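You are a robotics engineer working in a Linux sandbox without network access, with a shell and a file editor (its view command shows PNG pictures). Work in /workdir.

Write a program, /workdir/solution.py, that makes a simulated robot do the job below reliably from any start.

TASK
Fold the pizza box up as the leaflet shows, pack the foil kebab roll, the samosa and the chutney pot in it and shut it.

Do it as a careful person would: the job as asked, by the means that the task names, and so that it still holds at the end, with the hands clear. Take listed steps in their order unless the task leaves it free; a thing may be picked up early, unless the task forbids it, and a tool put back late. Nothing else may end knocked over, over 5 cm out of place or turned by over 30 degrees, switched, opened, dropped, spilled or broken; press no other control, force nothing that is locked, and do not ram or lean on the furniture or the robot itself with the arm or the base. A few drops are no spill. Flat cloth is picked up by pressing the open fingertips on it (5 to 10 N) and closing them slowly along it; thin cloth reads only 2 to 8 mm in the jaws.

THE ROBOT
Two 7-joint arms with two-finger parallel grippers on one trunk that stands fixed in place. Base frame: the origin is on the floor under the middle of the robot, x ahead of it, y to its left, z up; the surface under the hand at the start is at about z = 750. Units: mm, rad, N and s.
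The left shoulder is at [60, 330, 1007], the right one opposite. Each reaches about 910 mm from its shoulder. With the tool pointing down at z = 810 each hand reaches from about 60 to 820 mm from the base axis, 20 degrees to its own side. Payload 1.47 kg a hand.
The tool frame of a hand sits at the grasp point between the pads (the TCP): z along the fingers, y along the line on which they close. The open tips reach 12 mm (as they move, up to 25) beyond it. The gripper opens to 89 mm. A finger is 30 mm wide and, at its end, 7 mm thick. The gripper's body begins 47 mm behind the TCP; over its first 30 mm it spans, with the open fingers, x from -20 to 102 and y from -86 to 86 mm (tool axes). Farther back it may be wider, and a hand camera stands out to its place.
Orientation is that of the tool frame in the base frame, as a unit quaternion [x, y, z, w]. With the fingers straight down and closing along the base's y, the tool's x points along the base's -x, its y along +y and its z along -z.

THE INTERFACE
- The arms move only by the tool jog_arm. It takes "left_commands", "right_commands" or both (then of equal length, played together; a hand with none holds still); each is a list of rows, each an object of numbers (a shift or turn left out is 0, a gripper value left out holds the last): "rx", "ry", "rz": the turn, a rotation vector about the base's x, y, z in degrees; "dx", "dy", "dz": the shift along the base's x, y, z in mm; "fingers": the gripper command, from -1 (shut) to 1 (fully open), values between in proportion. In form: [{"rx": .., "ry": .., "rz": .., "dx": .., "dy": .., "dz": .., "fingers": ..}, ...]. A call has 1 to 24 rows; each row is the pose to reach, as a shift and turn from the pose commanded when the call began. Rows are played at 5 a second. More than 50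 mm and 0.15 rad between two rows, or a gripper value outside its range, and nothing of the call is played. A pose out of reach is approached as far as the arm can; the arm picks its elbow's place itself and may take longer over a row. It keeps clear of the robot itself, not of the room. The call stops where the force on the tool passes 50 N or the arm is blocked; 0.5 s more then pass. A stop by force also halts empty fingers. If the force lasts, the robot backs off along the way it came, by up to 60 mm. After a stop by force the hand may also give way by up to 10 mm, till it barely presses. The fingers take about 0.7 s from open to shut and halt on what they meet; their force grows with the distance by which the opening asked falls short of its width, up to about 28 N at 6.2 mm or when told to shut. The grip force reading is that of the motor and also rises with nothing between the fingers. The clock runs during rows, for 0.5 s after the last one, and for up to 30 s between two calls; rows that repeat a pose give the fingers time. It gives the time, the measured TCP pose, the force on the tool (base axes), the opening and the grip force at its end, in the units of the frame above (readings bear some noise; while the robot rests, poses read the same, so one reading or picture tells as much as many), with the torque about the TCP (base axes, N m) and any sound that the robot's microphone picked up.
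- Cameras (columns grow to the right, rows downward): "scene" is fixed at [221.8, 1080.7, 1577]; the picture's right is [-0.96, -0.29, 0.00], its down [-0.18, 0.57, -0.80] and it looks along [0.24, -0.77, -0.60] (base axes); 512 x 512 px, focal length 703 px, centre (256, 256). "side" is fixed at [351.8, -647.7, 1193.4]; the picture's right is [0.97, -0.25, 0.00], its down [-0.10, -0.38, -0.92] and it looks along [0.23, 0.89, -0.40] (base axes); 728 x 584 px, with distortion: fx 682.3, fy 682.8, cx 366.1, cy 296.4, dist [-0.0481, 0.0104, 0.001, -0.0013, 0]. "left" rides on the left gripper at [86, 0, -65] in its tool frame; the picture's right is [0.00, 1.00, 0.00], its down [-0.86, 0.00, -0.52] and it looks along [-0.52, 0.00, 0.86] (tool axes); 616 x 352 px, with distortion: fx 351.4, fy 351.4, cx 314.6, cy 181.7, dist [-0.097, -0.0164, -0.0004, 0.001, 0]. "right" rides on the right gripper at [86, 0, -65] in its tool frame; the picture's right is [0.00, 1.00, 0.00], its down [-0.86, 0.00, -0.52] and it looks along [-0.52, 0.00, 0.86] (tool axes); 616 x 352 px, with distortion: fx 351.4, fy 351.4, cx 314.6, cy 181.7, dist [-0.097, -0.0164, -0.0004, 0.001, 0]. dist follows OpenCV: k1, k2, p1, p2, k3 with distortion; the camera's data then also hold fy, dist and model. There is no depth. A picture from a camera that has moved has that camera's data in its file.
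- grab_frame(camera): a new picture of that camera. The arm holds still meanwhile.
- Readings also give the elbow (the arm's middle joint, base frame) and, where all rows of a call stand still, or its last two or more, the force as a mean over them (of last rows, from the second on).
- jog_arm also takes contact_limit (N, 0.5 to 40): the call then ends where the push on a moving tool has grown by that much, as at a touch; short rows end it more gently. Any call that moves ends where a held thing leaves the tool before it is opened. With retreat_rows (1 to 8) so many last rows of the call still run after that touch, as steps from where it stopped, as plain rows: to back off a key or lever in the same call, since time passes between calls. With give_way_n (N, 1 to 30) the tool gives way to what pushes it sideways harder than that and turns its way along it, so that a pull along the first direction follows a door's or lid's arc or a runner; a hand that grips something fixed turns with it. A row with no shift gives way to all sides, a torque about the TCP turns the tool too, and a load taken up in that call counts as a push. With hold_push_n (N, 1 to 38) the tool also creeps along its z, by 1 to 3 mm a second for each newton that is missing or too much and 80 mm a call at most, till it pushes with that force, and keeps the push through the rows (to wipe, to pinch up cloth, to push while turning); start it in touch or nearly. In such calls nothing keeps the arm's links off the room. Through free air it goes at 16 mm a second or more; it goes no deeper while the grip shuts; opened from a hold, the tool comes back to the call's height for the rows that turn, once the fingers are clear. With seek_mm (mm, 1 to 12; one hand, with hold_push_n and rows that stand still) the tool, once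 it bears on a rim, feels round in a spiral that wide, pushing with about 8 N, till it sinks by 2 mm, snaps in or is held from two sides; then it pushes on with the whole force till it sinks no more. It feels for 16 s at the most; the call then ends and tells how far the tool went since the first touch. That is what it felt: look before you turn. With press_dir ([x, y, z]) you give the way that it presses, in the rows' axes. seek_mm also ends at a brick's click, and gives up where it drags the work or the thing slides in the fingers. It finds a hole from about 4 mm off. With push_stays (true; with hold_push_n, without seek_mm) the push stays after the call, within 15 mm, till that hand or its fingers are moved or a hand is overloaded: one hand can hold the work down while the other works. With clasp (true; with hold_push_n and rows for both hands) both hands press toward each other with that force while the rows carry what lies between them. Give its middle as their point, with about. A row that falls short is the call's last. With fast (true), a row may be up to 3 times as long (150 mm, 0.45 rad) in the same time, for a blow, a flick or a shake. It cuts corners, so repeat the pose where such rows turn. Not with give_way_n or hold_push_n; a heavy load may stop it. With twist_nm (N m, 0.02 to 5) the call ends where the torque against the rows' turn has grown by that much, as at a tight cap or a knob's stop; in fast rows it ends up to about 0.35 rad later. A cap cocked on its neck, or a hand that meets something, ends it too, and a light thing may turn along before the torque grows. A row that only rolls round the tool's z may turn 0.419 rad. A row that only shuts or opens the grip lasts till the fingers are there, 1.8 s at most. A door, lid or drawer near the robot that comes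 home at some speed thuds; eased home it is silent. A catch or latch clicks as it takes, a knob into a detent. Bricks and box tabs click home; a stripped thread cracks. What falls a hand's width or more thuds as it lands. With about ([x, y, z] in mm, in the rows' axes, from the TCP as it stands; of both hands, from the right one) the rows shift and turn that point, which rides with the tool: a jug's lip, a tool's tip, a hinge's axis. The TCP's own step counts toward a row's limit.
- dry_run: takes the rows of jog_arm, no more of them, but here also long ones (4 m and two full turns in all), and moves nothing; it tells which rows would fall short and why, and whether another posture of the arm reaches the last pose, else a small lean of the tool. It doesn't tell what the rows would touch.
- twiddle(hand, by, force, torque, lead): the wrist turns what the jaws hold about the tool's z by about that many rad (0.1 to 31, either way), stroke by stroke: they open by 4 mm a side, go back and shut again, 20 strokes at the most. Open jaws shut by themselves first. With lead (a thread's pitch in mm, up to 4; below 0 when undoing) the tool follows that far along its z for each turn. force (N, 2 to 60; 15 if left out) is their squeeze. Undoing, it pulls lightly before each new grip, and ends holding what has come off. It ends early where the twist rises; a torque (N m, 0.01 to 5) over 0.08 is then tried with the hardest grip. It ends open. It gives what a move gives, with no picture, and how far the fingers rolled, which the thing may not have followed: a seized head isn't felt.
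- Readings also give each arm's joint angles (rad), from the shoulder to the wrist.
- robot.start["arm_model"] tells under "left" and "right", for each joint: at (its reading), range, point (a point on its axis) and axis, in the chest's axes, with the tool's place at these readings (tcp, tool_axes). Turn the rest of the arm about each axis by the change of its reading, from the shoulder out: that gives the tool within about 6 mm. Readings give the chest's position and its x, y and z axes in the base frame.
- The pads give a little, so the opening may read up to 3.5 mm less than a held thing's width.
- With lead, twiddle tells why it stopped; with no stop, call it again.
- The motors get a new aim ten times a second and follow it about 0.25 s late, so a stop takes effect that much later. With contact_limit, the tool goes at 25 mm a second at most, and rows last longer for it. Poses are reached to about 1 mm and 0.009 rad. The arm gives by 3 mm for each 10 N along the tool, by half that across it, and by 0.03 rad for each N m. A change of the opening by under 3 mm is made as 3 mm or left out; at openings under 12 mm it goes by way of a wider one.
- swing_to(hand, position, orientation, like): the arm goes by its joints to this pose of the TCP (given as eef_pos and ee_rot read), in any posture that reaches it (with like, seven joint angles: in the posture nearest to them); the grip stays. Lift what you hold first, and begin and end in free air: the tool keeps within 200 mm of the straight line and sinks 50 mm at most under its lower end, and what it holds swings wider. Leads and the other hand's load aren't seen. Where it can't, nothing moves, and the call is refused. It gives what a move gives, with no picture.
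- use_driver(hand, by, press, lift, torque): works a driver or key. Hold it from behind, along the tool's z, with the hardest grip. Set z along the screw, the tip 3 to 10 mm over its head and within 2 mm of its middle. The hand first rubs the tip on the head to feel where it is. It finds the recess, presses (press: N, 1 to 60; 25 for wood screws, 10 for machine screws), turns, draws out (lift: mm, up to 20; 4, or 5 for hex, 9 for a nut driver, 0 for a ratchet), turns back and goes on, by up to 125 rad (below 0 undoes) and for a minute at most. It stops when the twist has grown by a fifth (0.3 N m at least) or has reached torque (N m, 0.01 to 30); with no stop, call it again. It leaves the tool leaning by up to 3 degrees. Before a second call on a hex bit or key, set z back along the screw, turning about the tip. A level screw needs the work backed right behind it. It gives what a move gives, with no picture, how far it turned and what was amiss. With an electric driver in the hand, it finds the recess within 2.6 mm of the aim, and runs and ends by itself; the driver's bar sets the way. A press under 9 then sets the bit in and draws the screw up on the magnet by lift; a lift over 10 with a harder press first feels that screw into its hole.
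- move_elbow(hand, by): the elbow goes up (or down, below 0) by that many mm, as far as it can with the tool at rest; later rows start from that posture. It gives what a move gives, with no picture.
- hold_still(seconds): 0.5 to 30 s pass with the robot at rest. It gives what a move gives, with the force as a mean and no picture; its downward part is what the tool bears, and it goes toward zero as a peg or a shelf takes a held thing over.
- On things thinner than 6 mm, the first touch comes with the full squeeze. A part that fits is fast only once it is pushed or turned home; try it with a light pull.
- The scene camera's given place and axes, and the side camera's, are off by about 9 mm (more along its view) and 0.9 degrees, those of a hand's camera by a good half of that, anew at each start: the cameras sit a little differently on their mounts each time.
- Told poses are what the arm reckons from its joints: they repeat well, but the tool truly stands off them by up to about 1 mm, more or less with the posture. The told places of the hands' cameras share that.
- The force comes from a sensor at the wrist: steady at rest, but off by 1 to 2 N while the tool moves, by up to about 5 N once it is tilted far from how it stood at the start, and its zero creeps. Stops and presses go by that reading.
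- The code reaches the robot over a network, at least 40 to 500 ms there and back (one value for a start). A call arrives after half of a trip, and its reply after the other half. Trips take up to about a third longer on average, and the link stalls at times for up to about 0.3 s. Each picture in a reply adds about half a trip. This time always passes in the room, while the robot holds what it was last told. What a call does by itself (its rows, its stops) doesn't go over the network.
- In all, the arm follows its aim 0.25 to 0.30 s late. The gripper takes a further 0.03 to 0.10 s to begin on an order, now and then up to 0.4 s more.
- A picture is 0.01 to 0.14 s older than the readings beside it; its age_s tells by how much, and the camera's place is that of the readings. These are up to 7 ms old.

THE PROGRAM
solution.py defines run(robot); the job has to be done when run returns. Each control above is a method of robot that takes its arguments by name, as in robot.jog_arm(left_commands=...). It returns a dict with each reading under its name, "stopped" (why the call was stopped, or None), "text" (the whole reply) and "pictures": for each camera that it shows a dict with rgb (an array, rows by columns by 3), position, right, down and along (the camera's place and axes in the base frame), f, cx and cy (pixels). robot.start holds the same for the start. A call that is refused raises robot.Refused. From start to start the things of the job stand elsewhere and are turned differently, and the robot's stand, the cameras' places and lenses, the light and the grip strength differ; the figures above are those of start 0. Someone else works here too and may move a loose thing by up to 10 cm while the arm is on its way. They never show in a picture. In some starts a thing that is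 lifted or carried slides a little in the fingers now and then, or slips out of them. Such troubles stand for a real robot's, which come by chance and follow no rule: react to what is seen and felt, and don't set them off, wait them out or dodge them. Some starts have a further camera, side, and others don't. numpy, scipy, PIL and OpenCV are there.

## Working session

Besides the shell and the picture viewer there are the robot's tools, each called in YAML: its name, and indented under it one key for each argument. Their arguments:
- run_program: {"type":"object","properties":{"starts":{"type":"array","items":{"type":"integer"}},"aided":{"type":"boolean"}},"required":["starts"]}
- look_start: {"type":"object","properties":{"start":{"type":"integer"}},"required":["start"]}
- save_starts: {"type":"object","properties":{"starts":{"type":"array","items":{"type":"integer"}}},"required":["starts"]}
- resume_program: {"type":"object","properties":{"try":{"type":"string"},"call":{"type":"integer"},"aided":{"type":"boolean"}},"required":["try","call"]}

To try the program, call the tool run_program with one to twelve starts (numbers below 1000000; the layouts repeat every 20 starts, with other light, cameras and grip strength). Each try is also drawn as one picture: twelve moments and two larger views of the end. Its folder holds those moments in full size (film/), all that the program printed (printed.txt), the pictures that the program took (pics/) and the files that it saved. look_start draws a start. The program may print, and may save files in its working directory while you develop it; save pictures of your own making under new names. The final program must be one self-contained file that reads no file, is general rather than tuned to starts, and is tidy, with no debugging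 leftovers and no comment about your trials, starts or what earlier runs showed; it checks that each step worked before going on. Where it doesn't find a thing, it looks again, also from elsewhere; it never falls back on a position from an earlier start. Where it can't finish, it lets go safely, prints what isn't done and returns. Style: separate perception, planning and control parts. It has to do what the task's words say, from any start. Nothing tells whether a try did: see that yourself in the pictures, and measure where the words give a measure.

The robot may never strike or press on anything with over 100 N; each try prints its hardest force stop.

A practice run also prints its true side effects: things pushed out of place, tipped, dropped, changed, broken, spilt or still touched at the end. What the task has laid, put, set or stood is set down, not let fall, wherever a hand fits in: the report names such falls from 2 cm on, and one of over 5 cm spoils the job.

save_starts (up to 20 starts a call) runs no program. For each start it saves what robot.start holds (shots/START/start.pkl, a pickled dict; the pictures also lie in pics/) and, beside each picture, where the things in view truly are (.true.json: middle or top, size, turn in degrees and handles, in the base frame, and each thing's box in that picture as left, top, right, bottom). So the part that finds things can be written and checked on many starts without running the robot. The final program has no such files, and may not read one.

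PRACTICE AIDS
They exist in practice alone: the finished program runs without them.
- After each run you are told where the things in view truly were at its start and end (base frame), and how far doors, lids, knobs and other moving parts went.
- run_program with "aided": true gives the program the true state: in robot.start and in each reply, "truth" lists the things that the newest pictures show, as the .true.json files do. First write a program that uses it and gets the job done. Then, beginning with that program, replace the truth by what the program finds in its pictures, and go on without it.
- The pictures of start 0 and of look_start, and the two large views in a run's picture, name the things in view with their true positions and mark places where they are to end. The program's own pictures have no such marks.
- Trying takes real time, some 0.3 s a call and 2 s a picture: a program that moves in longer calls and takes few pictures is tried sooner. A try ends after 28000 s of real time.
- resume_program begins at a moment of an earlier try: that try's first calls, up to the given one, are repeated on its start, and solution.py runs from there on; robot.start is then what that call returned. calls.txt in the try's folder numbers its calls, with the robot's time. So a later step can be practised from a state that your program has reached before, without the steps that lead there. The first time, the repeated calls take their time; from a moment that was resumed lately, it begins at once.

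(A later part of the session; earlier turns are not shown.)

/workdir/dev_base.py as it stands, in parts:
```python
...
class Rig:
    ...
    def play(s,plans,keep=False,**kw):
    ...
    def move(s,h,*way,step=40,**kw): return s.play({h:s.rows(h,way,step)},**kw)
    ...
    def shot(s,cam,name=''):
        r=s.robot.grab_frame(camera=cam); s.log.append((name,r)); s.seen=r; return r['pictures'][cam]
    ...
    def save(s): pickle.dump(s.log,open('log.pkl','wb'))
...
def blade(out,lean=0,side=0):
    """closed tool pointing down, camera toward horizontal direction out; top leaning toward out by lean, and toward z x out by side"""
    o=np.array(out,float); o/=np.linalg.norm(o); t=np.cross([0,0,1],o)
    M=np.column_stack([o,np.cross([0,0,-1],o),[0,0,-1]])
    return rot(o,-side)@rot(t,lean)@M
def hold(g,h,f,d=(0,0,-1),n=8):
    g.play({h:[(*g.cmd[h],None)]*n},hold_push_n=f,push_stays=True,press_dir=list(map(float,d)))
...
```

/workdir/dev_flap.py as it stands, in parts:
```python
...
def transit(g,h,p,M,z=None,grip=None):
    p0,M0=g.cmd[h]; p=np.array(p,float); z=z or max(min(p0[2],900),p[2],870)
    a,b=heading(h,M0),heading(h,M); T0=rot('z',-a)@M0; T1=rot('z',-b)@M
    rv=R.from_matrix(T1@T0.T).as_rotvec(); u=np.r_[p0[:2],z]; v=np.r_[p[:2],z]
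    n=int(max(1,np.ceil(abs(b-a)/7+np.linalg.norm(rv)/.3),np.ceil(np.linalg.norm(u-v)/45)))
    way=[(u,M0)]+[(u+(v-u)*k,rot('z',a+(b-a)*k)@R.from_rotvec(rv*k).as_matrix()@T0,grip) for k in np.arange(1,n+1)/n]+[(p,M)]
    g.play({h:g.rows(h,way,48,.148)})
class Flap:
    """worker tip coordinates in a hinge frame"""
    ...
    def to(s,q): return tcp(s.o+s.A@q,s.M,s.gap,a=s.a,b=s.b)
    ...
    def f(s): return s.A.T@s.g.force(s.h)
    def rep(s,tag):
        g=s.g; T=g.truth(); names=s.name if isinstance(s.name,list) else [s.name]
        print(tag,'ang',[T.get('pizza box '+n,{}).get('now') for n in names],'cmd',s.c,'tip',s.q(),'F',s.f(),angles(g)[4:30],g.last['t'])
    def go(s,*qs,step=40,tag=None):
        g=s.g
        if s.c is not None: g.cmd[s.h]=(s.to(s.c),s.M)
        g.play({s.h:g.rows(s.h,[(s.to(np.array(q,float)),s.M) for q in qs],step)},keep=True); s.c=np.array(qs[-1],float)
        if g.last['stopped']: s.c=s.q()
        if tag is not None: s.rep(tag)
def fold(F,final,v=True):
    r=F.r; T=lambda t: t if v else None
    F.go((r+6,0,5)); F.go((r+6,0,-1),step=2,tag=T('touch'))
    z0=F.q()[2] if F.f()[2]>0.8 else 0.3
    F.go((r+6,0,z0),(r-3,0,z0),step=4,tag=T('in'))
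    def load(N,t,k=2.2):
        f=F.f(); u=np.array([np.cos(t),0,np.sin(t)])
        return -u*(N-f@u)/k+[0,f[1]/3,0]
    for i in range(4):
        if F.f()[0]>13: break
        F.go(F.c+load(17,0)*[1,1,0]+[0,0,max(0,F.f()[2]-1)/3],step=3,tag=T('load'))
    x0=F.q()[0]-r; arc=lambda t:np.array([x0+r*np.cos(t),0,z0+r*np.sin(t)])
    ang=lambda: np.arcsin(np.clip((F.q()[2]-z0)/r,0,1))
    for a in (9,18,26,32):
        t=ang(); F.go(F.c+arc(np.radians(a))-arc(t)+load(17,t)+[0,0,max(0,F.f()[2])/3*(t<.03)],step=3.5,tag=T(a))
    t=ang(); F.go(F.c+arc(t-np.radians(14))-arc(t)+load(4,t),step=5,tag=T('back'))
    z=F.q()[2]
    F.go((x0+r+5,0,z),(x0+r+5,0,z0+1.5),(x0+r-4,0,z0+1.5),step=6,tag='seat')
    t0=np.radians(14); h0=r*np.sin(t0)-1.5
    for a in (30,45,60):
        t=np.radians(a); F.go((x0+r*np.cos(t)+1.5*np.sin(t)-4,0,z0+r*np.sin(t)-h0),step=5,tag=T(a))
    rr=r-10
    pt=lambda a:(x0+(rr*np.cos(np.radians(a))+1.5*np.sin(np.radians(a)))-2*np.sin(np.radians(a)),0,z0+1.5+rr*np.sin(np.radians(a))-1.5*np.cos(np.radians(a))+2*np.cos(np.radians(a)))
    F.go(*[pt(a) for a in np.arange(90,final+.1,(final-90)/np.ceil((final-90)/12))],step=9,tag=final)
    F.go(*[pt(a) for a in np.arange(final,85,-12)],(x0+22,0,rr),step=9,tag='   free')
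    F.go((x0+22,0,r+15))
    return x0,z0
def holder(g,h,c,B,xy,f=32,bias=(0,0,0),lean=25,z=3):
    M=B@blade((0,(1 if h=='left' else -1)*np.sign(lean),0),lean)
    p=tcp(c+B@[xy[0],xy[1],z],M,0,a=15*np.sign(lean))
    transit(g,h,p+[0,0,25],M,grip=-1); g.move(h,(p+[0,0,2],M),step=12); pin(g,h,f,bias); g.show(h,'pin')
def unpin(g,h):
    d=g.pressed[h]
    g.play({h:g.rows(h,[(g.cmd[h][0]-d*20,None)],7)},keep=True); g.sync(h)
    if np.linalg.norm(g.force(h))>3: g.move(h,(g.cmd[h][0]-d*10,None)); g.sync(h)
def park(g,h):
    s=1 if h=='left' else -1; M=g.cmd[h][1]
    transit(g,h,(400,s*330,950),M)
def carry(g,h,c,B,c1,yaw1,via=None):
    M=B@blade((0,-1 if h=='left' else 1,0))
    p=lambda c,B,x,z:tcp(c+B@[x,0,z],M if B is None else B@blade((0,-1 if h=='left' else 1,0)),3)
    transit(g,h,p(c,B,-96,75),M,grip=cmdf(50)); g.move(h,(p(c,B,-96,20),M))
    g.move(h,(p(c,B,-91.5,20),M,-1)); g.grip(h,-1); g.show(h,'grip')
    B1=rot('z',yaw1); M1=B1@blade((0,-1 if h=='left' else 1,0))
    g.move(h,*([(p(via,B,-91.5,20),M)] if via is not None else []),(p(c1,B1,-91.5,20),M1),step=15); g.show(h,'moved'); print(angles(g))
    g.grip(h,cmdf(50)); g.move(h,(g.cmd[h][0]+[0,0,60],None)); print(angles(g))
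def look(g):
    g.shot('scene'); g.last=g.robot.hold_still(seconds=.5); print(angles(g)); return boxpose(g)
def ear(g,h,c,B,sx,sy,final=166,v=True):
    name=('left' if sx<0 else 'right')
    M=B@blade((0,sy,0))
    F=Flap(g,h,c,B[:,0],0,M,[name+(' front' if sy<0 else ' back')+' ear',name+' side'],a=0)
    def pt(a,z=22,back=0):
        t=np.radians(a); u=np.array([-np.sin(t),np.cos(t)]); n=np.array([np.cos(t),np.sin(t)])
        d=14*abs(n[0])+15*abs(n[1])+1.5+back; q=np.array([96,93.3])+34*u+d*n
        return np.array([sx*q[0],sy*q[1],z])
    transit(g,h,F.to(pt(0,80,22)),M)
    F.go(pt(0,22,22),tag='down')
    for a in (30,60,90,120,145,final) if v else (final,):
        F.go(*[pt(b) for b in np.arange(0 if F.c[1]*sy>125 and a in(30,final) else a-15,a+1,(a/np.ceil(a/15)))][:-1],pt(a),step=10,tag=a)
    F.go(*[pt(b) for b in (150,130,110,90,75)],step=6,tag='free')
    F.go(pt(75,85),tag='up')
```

resume_program:
  try: "024_start0"
  call: 194
  aided: true

```text
start 0: the program ran to its end; ended at 489 s after 32 calls; force stops 0; side effects: pizza box is still touched; picture: runs/025_start0/film.png
truly, at the start (base frame, mm): pizza box middle [503.0, 51.0, 751.0], turned 15.0 degrees; foil kebab roll middle [725.0, 146.0, 764.0], turned -95.0 degrees; pizza box inside top [503.0, 52.0, 753.0], turned 15.0 degrees; samosa middle [682.0, 258.0, 764.0], turned 103.0 degrees; chutney pot middle [718.0, -86.0, 764.0], turned -30.0 degrees; toothpick holder middle [429.0, -161.0, 764.0], turned -46.0 degrees; holder cap middle [405.0, -184.0, 764.0], turned -49.0 degrees; pizza box left front ear middle [421.0, -98.0, 751.0], turned to -0.0 degrees (shut 90.0, open 0.0); pizza box inner wall middle [551.0, -126.0, 751.0], turned to -0.0 degrees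 (shut 90.0, open 0.0); pizza box wall top middle [543.0, -97.0, 751.0], turned to -0.0 degrees (shut 90.0, open 0.0); pizza box front wall middle [535.0, -68.0, 751.0], turned to -0.0 degrees (shut 90.0, open 0.0); curry plate middle [446.0, -317.0, 764.0], turned -50.0 degrees; peach saucer middle [595.0, -195.0, 761.0], turned -90.0 degrees; jug lid middle [632.0, -402.0, 970.0], turned 28.0 degrees; pizza box left side middle [389.0, 20.0, 751.0], turned to 0.0 degrees (shut 90.0, open 0.0); pizza box left lid wing middle [336.0, 259.0, 751.0], turned to 0.0 degrees (shut 90.0, open 0.0)
truly, at the end (base frame, mm): pizza box middle [454.0, 149.0, 751.0], turned 0.0 degrees; foil kebab roll middle [725.0, 146.0, 764.0], turned -95.0 degrees; pizza box inside top [454.0, 150.0, 753.0], turned 0.0 degrees; samosa middle [682.0, 258.0, 764.0], turned 103.0 degrees; chutney pot middle [718.0, -86.0, 764.0], turned -30.0 degrees; pizza box left side middle [357.0, 149.0, 778.0], turned to 79.9 degrees (shut 90.0, open 0.0); pizza box left front ear middle [386.0, 59.0, 783.0], turned to 96.1 degrees (shut 90.0, open 0.0); pizza box right front ear middle [529.0, 50.0, 787.0], turned to 79.2 degrees (shut 90.0, open 0.0); pizza box right side middle [556.0, 148.0, 776.0], turned to 65.8 degrees (shut 90.0, open 0.0); pizza box left back ear middle [386.0, 247.0, 783.0], turned to 80.4 degrees (shut 90.0, open 0.0); pizza box back wall middle [454.0, 272.0, 751.0], turned to 0.1 degrees (shut 90.0, open 0.0); pizza box front wall middle [453.0, 25.0, 752.0], turned to 0.4 degrees (shut 90.0, open 0.0); pizza box right back ear middle [530.0, 247.0, 787.0], turned to 79.7 degrees (shut 90.0, open 0.0); pizza box wall top middle [453.0, -4.0, 753.0], turned to 11.6 degrees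 (shut 90.0, open 0.0); pizza box inner wall middle [453.0, -33.0, 760.0], turned to 2.5 degrees (shut 90.0, open 0.0); pizza box lid middle [454.0, 390.0, 751.0], turned to -0.1 degrees (shut 90.0, open 0.0)
truly, parts that move: pizza box left front ear turns from 90 (shut) to 0 (open) degrees: -0 at the start, -0 to 171.9 on the way, 96.1 at the end; pizza box inner wall turns from 90 (shut) to 0 (open) degrees: -0 at the start, -1.5 to 17.6 on the way, 2.5 at the end; pizza box wall top turns from 90 (shut) to 0 (open) degrees: -0 at the start, -0 to 24 on the way, 11.6 at the end; pizza box front wall turns from 90 (shut) to 0 (open) degrees: -0 at the start, -0 to 12.7 on the way, 0.4 at the end; pizza box left side turns from 90 (shut) to 0 (open) degrees: 0 at the start, 0 to 88.2 on the way, 79.9 at the end; pizza box left lid wing turns from 90 (shut) to 0 (open) degrees: 0 at the start, 0 to 0 on the way, 0 at the end; pizza box right side turns from 90 (shut) to 0 (open) degrees: 65.8 at the start, 65.8 to 65.8 on the way, 65.8 at the end; pizza box left back ear turns from 90 (shut) to 0 (open) degrees: 80.6 at the start, 80.4 to 80.6 on the way, 80.4 at the end
7, 13.7, 12.7, 96.2, 79.2, 79.9, 65.8] cmd [93.7 -1.  47.4] tip [98.   0.2 48. ] F [6.8 0.5 1.3] [453.0, 148.0, 751.0] 0.0  458.9
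30 ang [0.4, 1.2, -1.5, 96.2, 79.2, 79.9, 65.8] cmd [88.4 -0.8 55.3] tip [89.2  0.3 55.1] F [ 0.1  0.2 -0.1] [453.0, 148.0, 751.0] 0.0  461.1
back ang [0.4, 1.2, -1.5, 96.2, None, 79.9, 65.8] cmd [98.9 -0.7 26.1] tip [99.4 -0.1 26.6] F [-0.   0.1  0.2] [453.0, 148.0, 751.0] 0.0  464.2
seat ang [0.0, 1.3, -1.5, 96.2, None, 79.9, 65.8] cmd [106.9   0.    2.3] tip [110.9   1.3   2.2] F [6.  0.5 0.3] [453.0, 148.0, 751.0] 0.0  467.0
20 ang [0.2, 10.8, 7.9, 96.2, None, 79.9, 65.8] cmd [98.4  0.  20.7] tip [107.    1.2  20. ] F [12.9 -1.4  2.1] [453.0, 148.0, 751.0] 0.0  468.6
30 ang [-0.0, 24.0, 17.6, 96.2, 79.2, 79.9, 65.8] cmd [90.4  0.  37.8] tip [96.4  1.5 38.5] F [10.3 -2.   4.3] [453.0, 149.0, 751.0] 0.0  470.3
45 ang [0.4, 11.6, 2.5, 96.2, 79.2, 79.9, 65.8] cmd [73.3  0.  60.2] tip [72.8  0.1 60. ] F [-0.   0.1 -0.1] [454.0, 149.0, 751.0] 0.0  472.2
60 ang [0.4, 11.6, 2.5, 96.2, 79.2, 79.9, 65.8] cmd [50.9  0.  77.3] tip [50.7  1.2 77.6] F [0.4 0.  0. ] [454.0, 149.0, 751.0] 0.0  474.1
75 ang [0.4, 11.6, 2.5, 96.2, 79.2, 79.9, 65.8] cmd [24.9  0.  88.1] tip [24.9  0.6 88.5] F [ 0.2  0.3 -0.1] [454.0, 149.0, 751.0] 0.0  475.9
90 ang [0.4, 11.6, 2.5, 96.2, 79.2, 79.9, 65.8] cmd [-3.1  0.  91.8] tip [-3.2  1.  91.6] F [0.3 0.1 0. ] [454.0, 149.0, 751.0] 0.0  477.8
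100 ang [0.4, 11.6, 2.5, 96.1, 79.2, 79.9, 65.8] cmd [-21.9   0.   90.2] tip [-22.1   1.1  89.8] F [ 0.2  0.5 -0.1] [454.0, 149.0, 751.0] 0.0  479.5
('rho', 30) ang [0.4, 11.6, 2.5, 96.1, 79.2, 79.9, 65.8] cmd [-25.1   0.   94.2] tip [-24.8   0.7  94.5] F [-0.   0.2 -0.1] [454.0, 149.0, 751.0] 0.0  481.1
('rho', 45) ang [0.4, 11.6, 2.5, 96.1, 79.2, 79.9, 65.8] cmd [-33.8   0.   87.5] tip [-33.6   1.1  87.6] F [-0.1  0.4  0.1] [454.0, 149.0, 751.0] 0.0  482.4
('rho', 60) ang [0.4, 11.6, 2.5, 96.1, 79.2, 79.9, 65.8] cmd [-40.5   0.   78.8] tip [-40.2   1.1  79.1] F [0.1 0.3 0.1] [454.0, 149.0, 751.0] 0.0  483.6
('rho', 75) ang [0.4, 11.6, 2.5, 96.1, 79.2, 79.9, 65.8] cmd [-44.7   0.   68.7] tip [-44.2   0.6  68.3] F [0.5 0.2 0.2] [454.0, 149.0, 751.0] 0.0  484.9
('rho', 90) ang [0.4, 11.6, 2.5, 96.1, 79.2, 79.9, 65.8] cmd [-61.1   0.   57.8] tip [-61.2   1.   58. ] F [-0.1  0.2  0.4] [454.0, 149.0, 751.0] 0.0  486.6
('rho', 105) ang [0.4, 11.6, 2.5, 96.1, 79.2, 79.9, 65.8] cmd [-74.7   0.   46.9] tip [-72.7   3.8  53.1] F [ 4.3 -0.4  9.3] [454.0, 149.0, 751.0] 0.0  488.0
```

```bash
cd /workdir && cat runs/025_start0/printed.txt | cut -c1-260 | head -12; ls runs/025_start0/pics
```

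```text
box [453.0, 148.0, 751.0] 0.0 t0 bw=0 fw=0 iw=-0 lbe=80 lfe=96 ls=80 l=-0 rbe=80 rfe=79 rs=66 wt=-0
 left t 443.7 [452.8 161.9 780.3] F [-0.3 -1.8 25.4] gap 0.0 
touch ang [0.0, -0.0, -0.0, 96.2, None, 79.9, 65.8] cmd [117.   0.  -1.] tip [117.6   0.5   0.8] F [ 0.4 -0.8  2.4] [453.0, 148.0, 751.0] 0.0  448.8
in ang [0.0, -0.0, -0.0, 96.2, None, 79.9, 65.8] cmd [108.    0.    0.8] tip [111.1   0.4   0.9] F [4.3 0.  0.6] [453.0, 148.0, 751.0] 0.0  450.5
load ang [0.0, -0.0, -0.0, 96.2, None, 79.9, 65.8] cmd [105.9   0.    0.8] tip [110.9   0.5   0.9] F [ 7.6 -1.6  1.6] [453.0, 148.0, 751.0] 0.0  451.6
5 ang [2.9, 1.8, 1.5, 96.2, None, 79.9, 65.8] cmd [104.8  -0.5  10.4] tip [110.5   0.4   9.9] F [9.1 0.3 0. ] [453.0, 148.0, 751.0] 0.0  453.1
10 ang [5.2, 4.9, 4.4, 96.2, None, 79.9, 65.8] cmd [103.5  -0.5  20.6] tip [108.8   0.5  19.8] F [ 8.6 -0.8  0.6] [453.0, 148.0, 751.0] 0.0  454.5
15 ang [7.6, 8.1, 7.4, 96.2, None, 79.9, 65.8] cmd [101.2  -0.7  30.2] tip [106.4   0.5  29.7] F [ 8.6 -0.1  1.2] [453.0, 148.0, 751.0] 0.0  456.0
20 ang [10.6, 10.5, 9.6, 96.2, None, 79.9, 65.8] cmd [98.2 -0.8 39.3] tip [102.8   0.4  39.2] F [ 7.  -0.6  1. ] [453.0, 148.0, 751.0] 0.0  457.4
25 ang [12.7, 13.7, 12.7, 96.2, 79.2, 79.9, 65.8] cmd [93.7 -1.  47.4] tip [98.   0.2 48. ] F [6.8 0.5 1.3] [453.0, 148.0, 751.0] 0.0  458.9
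30 ang [0.4, 1.2, -1.5, 96.2, 79.2, 79.9, 65.8] cmd [88.4 -0.8 55.3] tip [89.2  0.3 55.1] F [ 0.1  0.2 -0.1] [453.0, 148.0, 751.0] 0.0  461.1
back ang [0.4, 1.2, -1.5, 96.2, None, 79.9, 65.8] cmd [98.9 -0.7 26.1] tip [99.4 -0.1 26.6] F [-0.   0.1  0.2] [453.0, 148.0, 751.0] 0.0  464.2
244_scene.json
244_scene.png
269_side.json
269_side.png
276_side.json
276_side.png
```

```bash
cd /workdir && tail -12 runs/025_start0/calls.txt; cat > exp.py <<'EOF'
def run(robot):
    g=Rig(robot); h='right'
    c,B=look(g)
    ex=-B[:,1]; r=111; z0=.8; x0=0
    F=Flap(g,h,c+B@[0,-96.5,0],ex,r,B@blade((0,-1,0)),['front wall','wall top','inner wall','left front ear','right front ear','left side','right side'])
    F.go((r+6,0,60),(r+6,0,z0+1),(r-3,0,z0+1),step=12,tag='seat')
    h0=12; rad=105.
    for a in (14,21,28,36,45,55,65,75,85):
        if a>14: rad+=np.clip((F.f()[0]-np.interp(a,[20,45,70],[5.5,4.2,3]))*.6,-2,3)*np.cos(np.radians(a))
        t=np.radians(a); F.go((x0+rad*np.cos(t),0,z0+rad*np.sin(t)-h0),step=6,tag=(a,round(rad,1)))
    g.shot('side')
    for rho in (30,45,60,75,90,105):
        t=np.radians(90+rho); r2=42
        F.go((x0-4+r2*np.cos(t)-(30 if rho>90 else 15 if rho==90 else 0),0,z0+57+r2*np.sin(t)),step=6,tag=('rho',rho))
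    g.shot('side')
    g.save()
EOF
cat dev_base.py dev_flap.py exp.py > solution.py
```

```text
215 474.1 s jog_arm
216 475.9 s jog_arm
217 477.8 s jog_arm
218 479.5 s jog_arm
219 479.8 s grab_frame
220 481.1 s jog_arm
221 482.4 s jog_arm
222 483.6 s jog_arm
223 484.9 s jog_arm
224 486.6 s jog_arm
225 488.0 s jog_arm
226 488.4 s grab_frame
```

resume_program:
  try: "025_start0"
  call: 214
  aided: true

```text
start 0: the program ran to its end; ended at 500 s after 20 calls; force stops 0; side effects: pizza box is still touched; pizza box inner is still touched; picture: runs/026_start0/film.png
truly, at the start (base frame, mm): pizza box middle [503.0, 51.0, 751.0], turned 15.0 degrees; foil kebab roll middle [725.0, 146.0, 764.0], turned -95.0 degrees; pizza box inside top [503.0, 52.0, 753.0], turned 15.0 degrees; samosa middle [682.0, 258.0, 764.0], turned 103.0 degrees; chutney pot middle [718.0, -86.0, 764.0], turned -30.0 degrees; toothpick holder middle [429.0, -161.0, 764.0], turned -46.0 degrees; holder cap middle [405.0, -184.0, 764.0], turned -49.0 degrees; pizza box left front ear middle [421.0, -98.0, 751.0], turned to -0.0 degrees (shut 90.0, open 0.0); pizza box inner wall middle [551.0, -126.0, 751.0], turned to -0.0 degrees (shut 90.0, open 0.0); pizza box wall top middle [543.0, -97.0, 751.0], turned to -0.0 degrees (shut 90.0, open 0.0); pizza box front wall middle [535.0, -68.0, 751.0], turned to -0.0 degrees (shut 90.0, open 0.0); curry plate middle [446.0, -317.0, 764.0], turned -50.0 degrees; peach saucer middle [595.0, -195.0, 761.0], turned -90.0 degrees; jug lid middle [632.0, -402.0, 970.0], turned 28.0 degrees; pizza box left side middle [389.0, 20.0, 751.0], turned to 0.0 degrees (shut 90.0, open 0.0); pizza box left lid wing middle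 [336.0, 259.0, 751.0], turned to 0.0 degrees (shut 90.0, open 0.0)
truly, at the end (base frame, mm): pizza box middle [454.0, 149.0, 751.0], turned 0.0 degrees; foil kebab roll middle [725.0, 146.0, 764.0], turned -95.0 degrees; pizza box inside top [454.0, 151.0, 753.0], turned 0.0 degrees; samosa middle [682.0, 258.0, 764.0], turned 103.0 degrees; chutney pot middle [718.0, -86.0, 764.0], turned -30.0 degrees; pizza box inner wall middle [453.0, 92.0, 810.0], turned to 37.3 degrees (shut 90.0, open 0.0); pizza box wall top middle [453.0, 64.0, 806.0], turned to 38.6 degrees (shut 90.0, open 0.0); pizza box front wall middle [453.0, 57.0, 778.0], turned to 99.3 degrees (shut 90.0, open 0.0); pizza box right front ear middle [532.0, 77.0, 783.0], turned to 135.9 degrees (shut 90.0, open 0.0); pizza box left side middle [355.0, 149.0, 777.0], turned to 75.1 degrees (shut 90.0, open 0.0); pizza box right side middle [552.0, 149.0, 777.0], turned to 74.3 degrees (shut 90.0, open 0.0); pizza box left front ear middle [375.0, 76.0, 783.0], turned to 134.2 degrees (shut 90.0, open 0.0); pizza box left back ear middle [383.0, 247.0, 784.0], turned to 80.4 degrees (shut 90.0, open 0.0); pizza box right back ear middle [525.0, 247.0, 785.0], turned to 79.7 degrees (shut 90.0, open 0.0); pizza box back wall middle [454.0, 272.0, 751.0], turned to 0.2 degrees (shut 90.0, open 0.0); pizza box lid middle [454.0, 390.0, 752.0], turned to -0.1 degrees (shut 90.0, open 0.0)
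truly, parts that move: pizza box left front ear turns from 90 (shut) to 0 (open) degrees: -0 at the start, -0 to 134.2 on the way, 134.2 at the end; pizza box inner wall turns from 90 (shut) to 0 (open) degrees: -0 at the start, -1.5 to 37.3 on the way, 37.3 at the end; pizza box wall top turns from 90 (shut) to 0 (open) degrees: -0 at the start, -0 to 49.7 on the way, 38.6 at the end; pizza box front wall turns from 90 (shut) to 0 (open) degrees: -0 at the start, -0 to 99.4 on the way, 99.3 at the end; pizza box left side turns from 90 (shut) to 0 (open) degrees: 0 at the start, 0 to 79.9 on the way, 75.1 at the end; pizza box left lid wing turns from 90 (shut) to 0 (open) degrees: 0 at the start, 0 to 0 on the way, 0 at the end; pizza box right side turns from 90 (shut) to 0 (open) degrees: 65.8 at the start, 65.8 to 74.4 on the way, 74.3 at the end; pizza box left back ear turns from 90 (shut) to 0 (open) degrees: 80.5 at the start, 80.4 to 80.5 on the way, 80.4 at the end
p [109.7   0.8   1.9] F [ 2.7 -0.5  0.4] [454.0, 149.0, 751.0] 0.0  476.9
(14, 105.0) ang [0.3, 20.4, 8.1, 96.1, None, 79.9, 65.8] cmd [101.9   0.   14.2] tip [105.    0.8  14.5] F [ 4.9 -1.3  0.7] [454.0, 149.0, 751.0] 0.0  478.4
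(21, np.float64(104.7)) ang [4.9, 23.8, 9.8, 96.1, 79.2, 79.9, 65.8] cmd [97.7  0.  26.3] tip [100.1   1.   26.6] F [ 3.6 -0.2  0.6] [454.0, 149.0, 751.0] 0.0  479.9
(28, np.float64(103.9)) ang [9.6, 26.8, 11.3, 96.1, 79.2, 79.9, 65.8] cmd [91.7  0.  37.6] tip [93.5  0.8 37.9] F [ 3.2 -0.4  0.5] [454.0, 149.0, 751.0] 0.0  481.4
(36, np.float64(103.2)) ang [14.6, 30.7, 13.2, 96.1, 79.2, 79.9, 65.8] cmd [83.5  0.  49.5] tip [84.6  0.8 49.6] F [ 2.   0.1 -0.8] [454.0, 149.0, 751.0] 0.0  482.9
(45, np.float64(102.3)) ang [22.0, 32.5, 14.1, 96.1, 79.2, 79.9, 65.8] cmd [72.3  0.  61.1] tip [73.5  1.1 61.5] F [ 3.4  1.2 -0.1] [454.0, 149.0, 751.0] 0.0  484.3
(55, np.float64(102.2)) ang [30.7, 34.1, 14.8, 96.1, 79.2, 79.9, 65.8] cmd [58.6  0.  72.5] tip [59.4  0.3 72.4] F [2.9 0.  0.7] [454.0, 149.0, 751.0] 0.0  485.8
(65, np.float64(102.1)) ang [41.9, 33.4, 14.3, 96.1, 79.2, 79.9, 65.8] cmd [43.1  0.  81.3] tip [43.7  0.7 81.9] F [2.3 0.1 0.8] [454.0, 149.0, 751.0] 0.0  487.2
(75, np.float64(102.0)) ang [54.5, 32.0, 13.3, 96.1, 79.2, 79.9, 65.8] cmd [26.4  0.  87.3] tip [26.8  0.9 88.8] F [ 2.7 -0.1  1.4] [454.0, 149.0, 751.0] 0.0  488.7
(85, np.float64(101.9)) ang [66.8, 31.2, 12.9, 96.1, 79.2, 79.9, 65.8] cmd [ 8.9  0.  90.4] tip [ 9.5  0.6 91. ] F [ 2.2 -0.5  1.6] [454.0, 149.0, 751.0] 0.0  490.2
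('rho', 30) ang [90.5, 24.9, 9.7, 96.1, 98.5, 79.8, 65.8] cmd [-25.    0.   94.2] tip [-24.1   0.3  94.2] F [1.6 0.  0.5] [454.0, 149.0, 751.0] 0.0  492.8
('rho', 45) ang [92.6, 30.7, 12.6, 104.3, 104.9, 79.8, 66.0] cmd [-33.7   0.   87.5] tip [-33.2   0.9  89.5] F [1.6 0.4 2.3] [454.0, 149.0, 751.0] 0.0  494.1
('rho', 60) ang [94.2, 38.3, 16.1, 117.3, 112.3, 79.1, 67.7] cmd [-40.4   0.   78.8] tip [-40.8   1.   81.7] F [1.3 0.2 4.4] [454.0, 149.0, 751.0] 0.0  495.3
('rho', 75) ang [94.6, 49.7, 17.2, 118.7, 120.6, 78.3, 71.6] cmd [-44.6   0.   68.7] tip [-45.7   1.   72.5] F [ 0.  -0.1  5.8] [454.0, 149.0, 751.0] 0.0  496.6
('rho', 90) ang [99.2, 48.3, 22.2, 132.1, 137.6, 74.5, 74.4] cmd [-61.    0.   57.8] tip [-55.7   3.8  66.9] F [11.1 -3.6 15. ] [454.0, 149.0, 751.0] 0.0  498.3
('rho', 105) ang [99.4, 38.6, 36.5, 133.3, 135.2, 74.8, 73.9] cmd [-74.6   0.   46.9] tip [-67.7   7.9  64.8] F [15.1 -2.1 27.8] [454.0, 149.0, 751.0] 0.0  499.8
```

```bash
cd /workdir
cat > exp.py <<'EOF'
def run(robot):
    g=Rig(robot); h='left'
    c,B=look(g)
    sg=1; ex=B[:,0]*sg
    F=Flap(g,'left',c+B@[sg*91.5,5,0],ex,53,B@blade((sg,0,0)),['right side','right front ear','right back ear'])
    rr=47
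    pt=lambda a,d=0:np.array([rr*np.cos(np.radians(a))+(1.5-d)*np.sin(np.radians(a)),0,2+rr*np.sin(np.radians(a))-(1.5-d)*np.cos(np.radians(a))])
    F.go((24,0,66),(24,0,43)); F.go(*[pt(a) for a in (90,105,120,135)],step=10,tag=135)
    a=135.
    for i in range(14):
        q=F.q(); a=np.degrees(np.arctan2(q[2]-2,q[0]))+2; f=F.f(); t=np.radians(a)
        n=np.array([np.sin(t),0,-np.cos(t)]); u=np.array([np.cos(t),0,np.sin(t)])
        F.go(F.c-n*3.5+u*np.clip((f@u)/3+(rr-np.hypot(q[0],q[2]-2))*.5,-2,2)+[0,f[1]/3,0],step=2,tag=round(a))
        if np.linalg.norm(F.f())>30 or a>166: break
    g.last=robot.hold_still(seconds=3); F.rep('held')
    F.go(*[pt(a) for a in (150,135,120,105)],step=8); F.go(pt(90),pt(70),step=2,tag='free')
    g.save()
EOF
cat dev_base.py dev_flap.py exp.py > solution.py
```

```text
(no output)
```

resume_program:
  try: "022_start0"
  call: 111
  aided: true

```text
start 0: the program ran to its end; ended at 254 s after 21 calls; force stops 0; side effects: pizza box is still touched; picture: runs/027_start0/film.png
truly, at the start (base frame, mm): pizza box middle [503.0, 51.0, 751.0], turned 15.0 degrees; foil kebab roll middle [725.0, 146.0, 764.0], turned -95.0 degrees; pizza box inside top [503.0, 52.0, 753.0], turned 15.0 degrees; samosa middle [682.0, 258.0, 764.0], turned 103.0 degrees; chutney pot middle [718.0, -86.0, 764.0], turned -30.0 degrees; toothpick holder middle [429.0, -161.0, 764.0], turned -46.0 degrees; holder cap middle [405.0, -184.0, 764.0], turned -49.0 degrees; pizza box left front ear middle [421.0, -98.0, 751.0], turned to -0.0 degrees (shut 90.0, open 0.0); pizza box inner wall middle [551.0, -126.0, 751.0], turned to -0.0 degrees (shut 90.0, open 0.0); pizza box wall top middle [543.0, -97.0, 751.0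], turned to -0.0 degrees (shut 90.0, open 0.0); pizza box front wall middle [535.0, -68.0, 751.0], turned to -0.0 degrees (shut 90.0, open 0.0); curry plate middle [446.0, -317.0, 764.0], turned -50.0 degrees; peach saucer middle [595.0, -195.0, 761.0], turned -90.0 degrees; jug lid middle [632.0, -402.0, 970.0], turned 28.0 degrees; pizza box left side middle [389.0, 20.0, 751.0], turned to 0.0 degrees (shut 90.0, open 0.0); pizza box left lid wing middle [336.0, 259.0, 751.0], turned to 0.0 degrees (shut 90.0, open 0.0)
truly, at the end (base frame, mm): pizza box middle [454.0, 149.0, 751.0], turned 0.0 degrees; foil kebab roll middle [725.0, 146.0, 764.0], turned -95.0 degrees; pizza box inside top [454.0, 151.0, 753.0], turned 0.0 degrees; samosa middle [682.0, 258.0, 764.0], turned 103.0 degrees; chutney pot middle [718.0, -86.0, 764.0], turned -30.0 degrees; pizza box right side middle [542.0, 149.0, 778.0], turned to 96.9 degrees (shut 90.0, open 0.0); pizza box left side middle [358.0, 150.0, 778.0], turned to 79.3 degrees (shut 90.0, open 0.0); pizza box right back ear middle [563.0, 263.0, 780.0], turned to -44.9 degrees (shut 90.0, open 0.0); pizza box front wall middle [454.0, 26.0, 752.0], turned to 0.1 degrees (shut 90.0, open 0.0); pizza box right front ear middle [563.0, 35.0, 780.0], turned to -44.9 degrees (shut 90.0, open 0.0); pizza box back wall middle [454.0, 273.0, 752.0], turned to 0.3 degrees (shut 90.0, open 0.0); pizza box left front ear middle [352.0, 28.0, 777.0], turned to -10.0 degrees (shut 90.0, open 0.0); pizza box wall top middle [454.0, -4.0, 752.0], turned to -0.0 degrees (shut 90.0, open 0.0); pizza box left back ear middle [353.0, 272.0, 777.0], turned to -10.0 degrees (shut 90.0, open 0.0); pizza box inner wall middle [453.0, -33.0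, 752.0], turned to -0.0 degrees (shut 90.0, open 0.0); pizza box right lid wing middle [563.0, 394.0, 752.0], turned to 0.0 degrees (shut 90.0, open 0.0)
truly, parts that move: pizza box left front ear turns from 90 (shut) to 0 (open) degrees: -0 at the start, -10 to -0 on the way, -10 at the end; pizza box inner wall turns from 90 (shut) to 0 (open) degrees: -0 at the start, -0 to -0 on the way, -0 at the end; pizza box wall top turns from 90 (shut) to 0 (open) degrees: -0 at the start, -0 to -0 on the way, -0 at the end; pizza box front wall turns from 90 (shut) to 0 (open) degrees: -0 at the start, -0 to 0.1 on the way, 0.1 at the end; pizza box left side turns from 90 (shut) to 0 (open) degrees: 0 at the start, 0 to 79.4 on the way, 79.3 at the end; pizza box left lid wing turns from 90 (shut) to 0 (open) degrees: 0 at the start, 0 to 0 on the way, 0 at the end; pizza box right side turns from 90 (shut) to 0 (open) degrees: 71.4 at the start, 71.4 to 162.2 on the way, 96.9 at the end; pizza box right back ear turns from 90 (shut) to 0 (open) degrees: -0.8 at the start, -78.9 to -0.8 on the way, -44.9 at the end
box [454.0, 150.0, 751.0] 0.0 t0 bw=0 fw=0 iw=-0 lbe=-10 lfe=-10 ls=79 l=-0 rbe=-1 rfe=-1 rs=71 wt=-0
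135 ang [132.9, -0.8, -0.8] cmd [-32.2   0.   36.3] tip [-30.9  -0.1  37. ] F [2.8 0.5 1.2] [454.0, 150.0, 751.0] 0.0  224.4
133 ang [135.5, -1.9, -1.8] cmd [-34.6   0.2  33.7] tip [-32.7  -0.2  35.6] F [4.1 0.2 2.8] [454.0, 150.0, 751.0] 0.0  225.6
136 ang [137.5, -5.2, -5.2] cmd [-36.8   0.2  31. ] tip [-33.8  -0.2  34.6] F [3.6 1.  5.2] [454.0, 150.0, 751.0] 0.0  226.9
138 ang [140.2, -10.7, -10.6] cmd [-39.3   0.6  28.6] tip [-35.6  -0.2  33. ] F [ 5.8 -0.1  5.7] [454.0, 150.0, 751.0] 0.0  228.1
141 ang [142.5, -16.3, -16.3] cmd [-41.2   0.6  25.6] tip [-36.8  -0.2  31.3] F [5.5 0.3 7.9] [454.0, 150.0, 751.0] 0.0  229.4
143 ang [144.7, -22.0, -21.9] cmd [-43.3   0.7  22.8] tip [-37.7  -0.1  29.8] F [6.  1.  9.1] [454.0, 150.0, 751.0] 0.0  230.6
146 ang [147.4, -28.8, -28.7] cmd [-45.4   1.   20. ] tip [-39.3  -0.1  28.1] F [ 6.3  0.1 11. ] [454.0, 150.0, 751.0] 0.0  231.9
148 ang [150.4, -40.1, -40.0] cmd [-47.3   1.1  17. ] tip [-40.8  -0.4  26. ] F [ 6.3  0.6 12.4] [454.0, 150.0, 751.0] 0.0  233.2
152 ang [158.5, -69.4, -69.4] cmd [-48.9   1.3  13.9] tip [-43.7  -0.2  20.3] F [ 6.4 -0.3  8.4] [454.0, 150.0, 751.0] 0.0  234.5
159 ang [160.0, -74.5, -74.5] cmd [-49.    1.2  10.2] tip [-44.1  -0.3  19. ] F [ 3.9  0.2 12.9] [454.0, 150.0, 751.0] 0.0  235.8
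161 ang [160.9, -77.4, -77.4] cmd [-50.2   1.3   6.9] tip [-44.2  -0.3  18.2] F [ 3.3  1.4 17.4] [454.0, 150.0, 751.0] 0.0  237.1
162 ang [161.4, -78.8, -78.9] cmd [-51.9   1.8   3.8] tip [-44.5  -0.3  17.7] F [ 2.9  1.7 22.8] [454.0, 150.0, 751.0] 0.0  238.4
163 ang [161.6, -78.8, -78.9] cmd [-54.2   2.3   0.9] tip [-44.9   0.1  17.5] F [ 5.4  1.3 25.2] [454.0, 150.0, 751.0] 0.0  239.7
163 ang [161.9, -78.8, -78.8] cmd [-55.7   2.8  -2.3] tip [-45.1   0.1  17.3] F [ 5.1  1.1 29.1] [454.0, 150.0, 751.0] 0.0  241.0
163 ang [162.2, -78.8, -78.8] cmd [-57.5   3.2  -5.4] tip [-45.3   0.1  17.1] F [ 7.5  0.8 31.2] [454.0, 150.0, 751.0] 0.0  242.3
held ang [162.1, -78.8, -78.9] cmd [-57.5   3.2  -5.4] tip [-45.3   0.1  17.1] F [ 7.3  0.9 32.1] [454.0, 150.0, 751.0] 0.0  246.2
free ang [96.9, -44.9, -44.9] cmd [17.5  0.  45.7] tip [17.4 -0.4 45.2] F [ 0.  -0.1  0. ] [454.0, 149.0, 751.0] 0.0  253.4
```

```bash
cd /workdir
python3 - <<'EOF'
s=open('/workdir/dev_flap.py').read()
i=s.index('def fold(F,final'); j=s.index('def holder(')
new='''def load(F,N,t,k=2.2):
    f=F.f(); u=np.array([np.cos(t),0,np.sin(t)])
    return -u*(N-f@u)/k+[0,f[1]/3,0]
def prise(F,r,angs,v=False,off=0):
    T=lambda t: t if v else None
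    F.go((off+r+6,0,5)); F.go((off+r+6,0,-1),step=2,tag=T('touch'))
    z0=F.q()[2] if F.f()[2]>0.8 else 0.3
    F.go((off+r+6,0,z0),(off+r-3,0,z0),step=4,tag=T('in'))
    for i in range(4):
        if F.f()[0]>12: break
        F.go(F.c+load(F,16,0)*[1,1,0]+[0,0,max(0,F.f()[2]-1)/3],step=3,tag=T('load'))
    x0=F.q()[0]-r; arc=lambda t:np.array([x0+r*np.cos(t),0,z0+r*np.sin(t)])
    ang=lambda: np.arcsin(np.clip((F.q()[2]-z0)/r,0,1))
    for a in angs:
        t=ang(); F.go(F.c+arc(np.radians(a))-arc(t)+load(F,17 if not off else 14,t)+[0,0,max(0,F.f()[2])/3*(t<.03)],step=3.5,tag=T(a))
    t=ang(); F.go(F.c+arc(np.radians(17))-arc(t)+load(F,4,t),step=5,tag=T('back'))
    z=F.q()[2]
    F.go((x0+r+5,0,z),(x0+r+5,0,z0+1.5),(x0+r-4,0,z0+1.5),step=6,tag='seat')
    return x0-off,z0
def fold(F,final,v=False):
    r=F.r; T=lambda t: t if v else None
    x0,z0=prise(F,r,(9,18,26,33),v)
    t0=np.radians(14); h0=r*np.sin(t0)-1.5
    F.go(*[(x0+r*np.cos(t)+1.5*np.sin(t)-4,0,z0+r*np.sin(t)-h0) for t in np.radians([30,45,60])],step=5,tag=T(60))
    rr=r-7
    pt=lambda a:np.array([x0+rr*np.cos(np.radians(a))+1.5*np.sin(np.radians(a)),0,z0+1.5+rr*np.sin(np.radians(a))-1.5*np.cos(np.radians(a))])
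    F.go(pt(90)-[0,0,3],*[pt(a) for a in (105,120,135)],step=9,tag=T(135))
    for i in range(14):
        q=F.q()-[x0,0,z0+1.5]; a=np.degrees(np.arctan2(q[2],q[0]))+1.4; f=F.f(); t=np.radians(a)
        if np.linalg.norm(f)>22 or a>final-1: break
        n=np.array([np.sin(t),0,-np.cos(t)]); u=np.array([np.cos(t),0,np.sin(t)])
        F.go(F.c-n*np.clip((final-a)*1.1,2,5.5)+u*np.clip((f@u)/3+(rr-np.hypot(q[0],q[2]))*.5,-2,2)+[0,f[1]/3,0],step=3,tag=T(round(a)))
    F.g.last=F.g.robot.hold_still(seconds=2.5); F.rep('held %.1f'%a)
    F.go(*[pt(a) for a in (135,120,105)],step=8); F.go(pt(90),pt(75),step=2.5,tag='   free')
    F.go((x0+18,0,r+15))
    return x0,z0
'''
s=s[:i]+new+s[j:]
i=s.index('def ear(')
s=s[:i]+'''def ear(g,h,c,B,sx,sy,final=158):
    name=('left' if sx<0 else 'right')
    M=B@blade((0,sy,0))
    F=Flap(g,h,c,B[:,0],0,M,[name+(' front' if sy<0 else ' back')+' ear',name+' side'],a=0)
    def pt(a,z=22,back=0):
        t=np.radians(a); u=np.array([-np.sin(t),np.cos(t)]); n=np.array([np.cos(t),np.sin(t)])
        d=14*abs(n[0])+15*abs(n[1])+1.5+back; q=np.array([94,93.3])+34*u+d*n
        return np.array([sx*q[0],sy*q[1],z])
    transit(g,h,F.to(pt(-45,80,8)),M)
    F.go(pt(-45,22,8),step=20)
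    F.go(*[pt(b) for b in np.linspace(-45,final,14)],step=14,tag=final)
    g.last=g.robot.hold_still(seconds=2.5)
    F.go(*[pt(b) for b in (140,120,105)],step=8); F.go(pt(90),pt(72),step=3)
    F.go(pt(72,85),tag='up')
def front(g,h,c,B,v=True):
    ex=-B[:,1]; r=111
    F=Flap(g,h,c+B@[0,-96.5,0],ex,r,B@blade((0,-1,0)),['front wall','wall top','inner wall','left front ear','right front ear','left side','right side'])
    transit(g,h,F.to([r+6,0,20]),F.M)
    x0,z0=prise(F,57.5,(10,20,30,37,43),v,off=53.5)
    h0=13; rad=105.
    for a in (16,24,33,43,55,68,82):
        if a>16: rad+=np.clip((F.f()[0]-np.interp(a,[20,45,70],[4.5,3.5,3]))*.6,-2,3)*np.cos(np.radians(a))
        t=np.radians(a); F.go((x0+rad*np.cos(t),0,z0+rad*np.sin(t)-h0),step=6,tag=(a,round(rad,1)))
    for rho in (30,45,60,75,90):
        t=np.radians(90+rho); r2=42
        F.go((x0-2+r2*np.cos(t)-(10 if rho==90 else 0),0,z0+56+r2*np.sin(t)),step=6,tag=('rho',rho))
    return F,x0,z0
'''
open('/workdir/dev_flap.py','w').write(s)
EOF
cat > exp.py <<'EOF'
def run(robot):
    g=Rig(robot)
    g.play({'left':[(*g.cmd['left'],-1)],'right':[(*g.cmd['right'],-1)]})
    park(g,'right')
    c,B=look(g)
    for sg,name,w,h in ((-1,'left','right','left'),(1,'right','left','right')):
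        ex=B[:,0]*sg
        holder(g,h,c,B,(-20*sg,5 if h=='left' else -5),bias=0.15*ex)
        F=Flap(g,w,c+B@[sg*91.5,5 if w=='left' else -5,0],ex,53,B@blade((sg,0,0)),name+' side')
        transit(g,w,F.to([59,0,20]),F.M)
        fold(F,148,v=sg<0)
        unpin(g,h)
        if sg>0: break
        park(g,'right'); g.move('left',(g.cmd['left'][0]+[0,0,80],None))
        c,B=look(g)
        carry(g,'left',c,B,np.array([455,150,750.]),0,via=c+[-20,70,0])
        transit(g,'left',(450,380,900),B@blade((1,0,0)),grip=-1)
        c,B=look(g)
    transit(g,'left',(450,380,900),B@blade((0,1,0)))
    c,B=look(g)
    holder(g,'right',c,B,(0,-30),f=14,lean=20)
    ear(g,'left',c,B,1,1); ear(g,'left',c,B,-1,1)
    unpin(g,'right'); transit(g,'right',(450,-150,900),B@blade((0,-1,0)))
    holder(g,'left',c,B,(0,20),f=28,lean=18)
    c,B=look(g)
    ear(g,'right',c,B,1,-1); ear(g,'right',c,B,-1,-1)
    g.shot('side')
    front(g,'right',c,B)
    g.shot('side')
    g.save()
EOF
cat dev_base.py dev_flap.py exp.py > solution.py
```

```text
(no output)
```

run_program:
  starts: [0]
  aided: true

```text
start 0: the program ran to its end; ended at 289 s after 142 calls; force stops 0; side effects: pizza box is still touched; pizza box inner is still touched; picture: runs/028_start0/film.png
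truly, at the start (base frame, mm): pizza box middle [503.0, 51.0, 751.0], turned 15.0 degrees; foil kebab roll middle [725.0, 146.0, 764.0], turned -95.0 degrees; pizza box inside top [503.0, 52.0, 753.0], turned 15.0 degrees; samosa middle [682.0, 258.0, 764.0], turned 103.0 degrees; chutney pot middle [718.0, -86.0, 764.0], turned -30.0 degrees; toothpick holder middle [429.0, -161.0, 764.0], turned -46.0 degrees; holder cap middle [405.0, -184.0, 764.0], turned -49.0 degrees; pizza box left front ear middle [421.0, -98.0, 751.0], turned to -0.0 degrees (shut 90.0, open 0.0); pizza box inner wall middle [551.0, -126.0, 751.0], turned to -0.0 degrees (shut 90.0, open 0.0); pizza box wall top middle [543.0, -97.0, 751.0], turned to -0.0 degrees (shut 90.0, open 0.0); pizza box front wall middle [535.0, -68.0, 751.0], turned to -0.0 degrees (shut 90.0, open 0.0); curry plate middle [446.0, -317.0, 764.0], turned -50.0 degrees; peach saucer middle [595.0, -195.0, 761.0], turned -90.0 degrees; jug lid middle [632.0, -402.0, 970.0], turned 28.0 degrees; pizza box left side middle [389.0, 20.0, 751.0], turned to 0.0 degrees (shut 90.0, open 0.0); pizza box left lid wing middle [336.0, 259.0, 751.0], turned to 0.0 degrees (shut 90.0, open 0.0)
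truly, at the end (base frame, mm): pizza box middle [456.0, 148.0, 751.0], turned -1.0 degrees; foil kebab roll middle [725.0, 146.0, 764.0], turned -95.0 degrees; pizza box inside top [457.0, 150.0, 753.0], turned -1.0 degrees; samosa middle [682.0, 258.0, 764.0], turned 103.0 degrees; chutney pot middle [718.0, -86.0, 764.0], turned -30.0 degrees; pizza box inner wall middle [456.0, 84.0, 810.0], turned to 53.5 degrees (shut 90.0, open 0.0); pizza box wall top middle [455.0, 56.0, 807.0], turned to 34.7 degrees (shut 90.0, open 0.0); pizza box front wall middle [455.0, 53.0, 778.0], turned to 92.5 degrees (shut 90.0, open 0.0); pizza box right front ear middle [523.0, 63.0, 782.0], turned to 107.9 degrees (shut 90.0, open 0.0); pizza box left front ear middle [388.0, 63.0, 782.0], turned to 103.0 degrees (shut 90.0, open 0.0); pizza box left side middle [360.0, 149.0, 778.0], turned to 80.2 degrees (shut 90.0, open 0.0); pizza box right side middle [552.0, 147.0, 778.0], turned to 82.0 degrees (shut 90.0, open 0.0); pizza box left back ear middle [390.0, 245.0, 783.0], turned to 85.5 degrees (shut 90.0, open 0.0); pizza box right back ear middle [524.0, 243.0, 782.0], turned to 85.7 degrees (shut 90.0, open 0.0); pizza box back wall middle [458.0, 272.0, 751.0], turned to 0.1 degrees (shut 90.0, open 0.0); pizza box lid middle [459.0, 390.0, 752.0], turned to -0.1 degrees (shut 90.0, open 0.0)
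truly, parts that move: pizza box left front ear turns from 90 (shut) to 0 (open) degrees: -0 at the start, -45.7 to 149.9 on the way, 103 at the end; pizza box inner wall turns from 90 (shut) to 0 (open) degrees: -0 at the start, -0 to 54.6 on the way, 53.5 at the end; pizza box wall top turns from 90 (shut) to 0 (open) degrees: -0 at the start, -0 to 42.6 on the way, 34.7 at the end; pizza box front wall turns from 90 (shut) to 0 (open) degrees: -0 at the start, -0.1 to 92.7 on the way, 92.5 at the end; pizza box left side turns from 90 (shut) to 0 (open) degrees: 0 at the start, 0 to 151.2 on the way, 80.2 at the end; pizza box left lid wing turns from 90 (shut) to 0 (open) degrees: 0 at the start, 0 to 0.1 on the way, 0.1 at the end; pizza box back wall turns from 90 (shut) to 0 (open) degrees: -0 at the start, -0 to 0.1 on the way, 0.1 at the end; pizza box left back ear turns from 90 (shut) to 0 (open) degrees: 0 at the start, -45.6 to 151.2 on the way, 85.5 at the end
.2, 79.5, 82.2] cmd [88.8 -1.1 36.2] tip [97.5 -0.1 35.8] F [14.2 -2.   7. ] [456.0, 148.0, 751.0] -1.0 263.4
43 ang [-0.1, 18.4, 30.4, 85.9, 85.2, 79.5, 82.2] cmd [86.1 -1.8 40.4] tip [92.6 -0.1 41.4] F [10.5 -0.1  6.6] [456.0, 148.0, 751.0] -1.0 264.7
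back ang [-0.0, 7.5, 14.6, 85.9, None, 79.5, 82.2] cmd [103.4  -1.8  18.8] tip [106.5   0.2  18.8] F [4.7 2.3 1.5] [456.0, 148.0, 751.0] -1.0 266.7
seat ang [-0.0, 6.2, 12.1, 85.9, None, 79.5, 82.2] cmd [106.2   0.    1.9] tip [107.5  -0.1   0.9] F [ 2.5 -1.1  0.5] [456.0, 148.0, 751.0] -1.0 269.2
(16, 105.0) ang [3.0, 10.4, 18.0, 85.9, None, 79.5, 82.2] cmd [100.2   0.   16.3] tip [102.7   0.   15.2] F [ 4.4 -0.8  0.6] [456.0, 148.0, 751.0] -1.0 270.6
(24, np.float64(105.0)) ang [9.0, 12.3, 20.1, 85.9, 85.2, 79.5, 82.2] cmd [95.2  0.  30.1] tip [96.9 -0.2 28.9] F [ 3.  -0.7  0.1] [456.0, 148.0, 751.0] -1.0 272.1
(33, np.float64(104.6)) ang [15.5, 14.7, 23.0, 85.9, 85.2, 79.5, 82.2] cmd [86.9  0.  44.3] tip [87.8  0.1 43.2] F [ 2.4 -1.1 -0.7] [456.0, 148.0, 751.0] -1.0 273.5
(43, np.float64(104.0)) ang [24.4, 15.7, 24.4, 85.9, 85.2, 79.5, 82.2] cmd [75.3  0.  58.4] tip [75.8  0.3 57.9] F [ 2.2  0.  -0.6] [456.0, 148.0, 751.0] -1.0 275.2
(55, np.float64(103.7)) ang [35.8, 16.2, 25.1, 85.9, 85.2, 79.5, 82.2] cmd [58.7  0.  72.3] tip [59.   0.1 72. ] F [ 2.1 -0.6  0.3] [456.0, 148.0, 751.0] -1.0 276.9
(68, np.float64(103.5)) ang [49.4, 15.4, 24.0, 85.9, 85.2, 79.5, 82.2] cmd [38.   0.  83.3] tip [38.8  0.2 83. ] F [ 2.  -0.1  0.8] [456.0, 148.0, 751.0] -1.0 278.6
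(82, np.float64(103.4)) ang [67.5, 14.0, 21.8, 85.9, 85.2, 79.5, 82.2] cmd [13.6  0.  89.8] tip [14.4 -0.  89.9] F [1.9 0.5 1.8] [456.0, 148.0, 751.0] -1.0 280.5
('rho', 30) ang [90.8, 13.7, 20.5, 92.4, 93.3, 79.5, 82.2] cmd [-23.8   0.   92.8] tip [-23.2   0.5  91.9] F [ 2.4 -0.4  0.4] [456.0, 148.0, 751.0] -1.0 282.7
('rho', 45) ang [92.5, 18.8, 26.7, 103.2, 107.7, 79.4, 82.0] cmd [-32.5   0.   86.1] tip [-31.9   0.4  86.5] F [ 3.  -0.4  2. ] [456.0, 148.0, 751.0] -1.0 284.0
('rho', 60) ang [92.6, 30.5, 29.3, 103.9, 109.1, 79.4, 82.0] cmd [-39.1   0.   77.4] tip [-38.7   0.3  78.3] F [ 2.4 -0.5  3.3] [456.0, 148.0, 751.0] -1.0 285.2
('rho', 75) ang [92.7, 42.6, 31.6, 104.1, 110.1, 79.5, 82.0] cmd [-43.3   0.   67.3] tip [-43.4   0.6  69.2] F [ 3.4 -0.9  4.8] [456.0, 148.0, 751.0] -1.0 286.5
('rho', 90) ang [92.5, 33.2, 54.6, 102.8, 108.5, 79.9, 82.0] cmd [-54.8   0.   56.4] tip [-53.8   2.8  61.6] F [ 5.2 -1.  10.1] [456.0, 148.0, 751.0] -1.0 288.0
```

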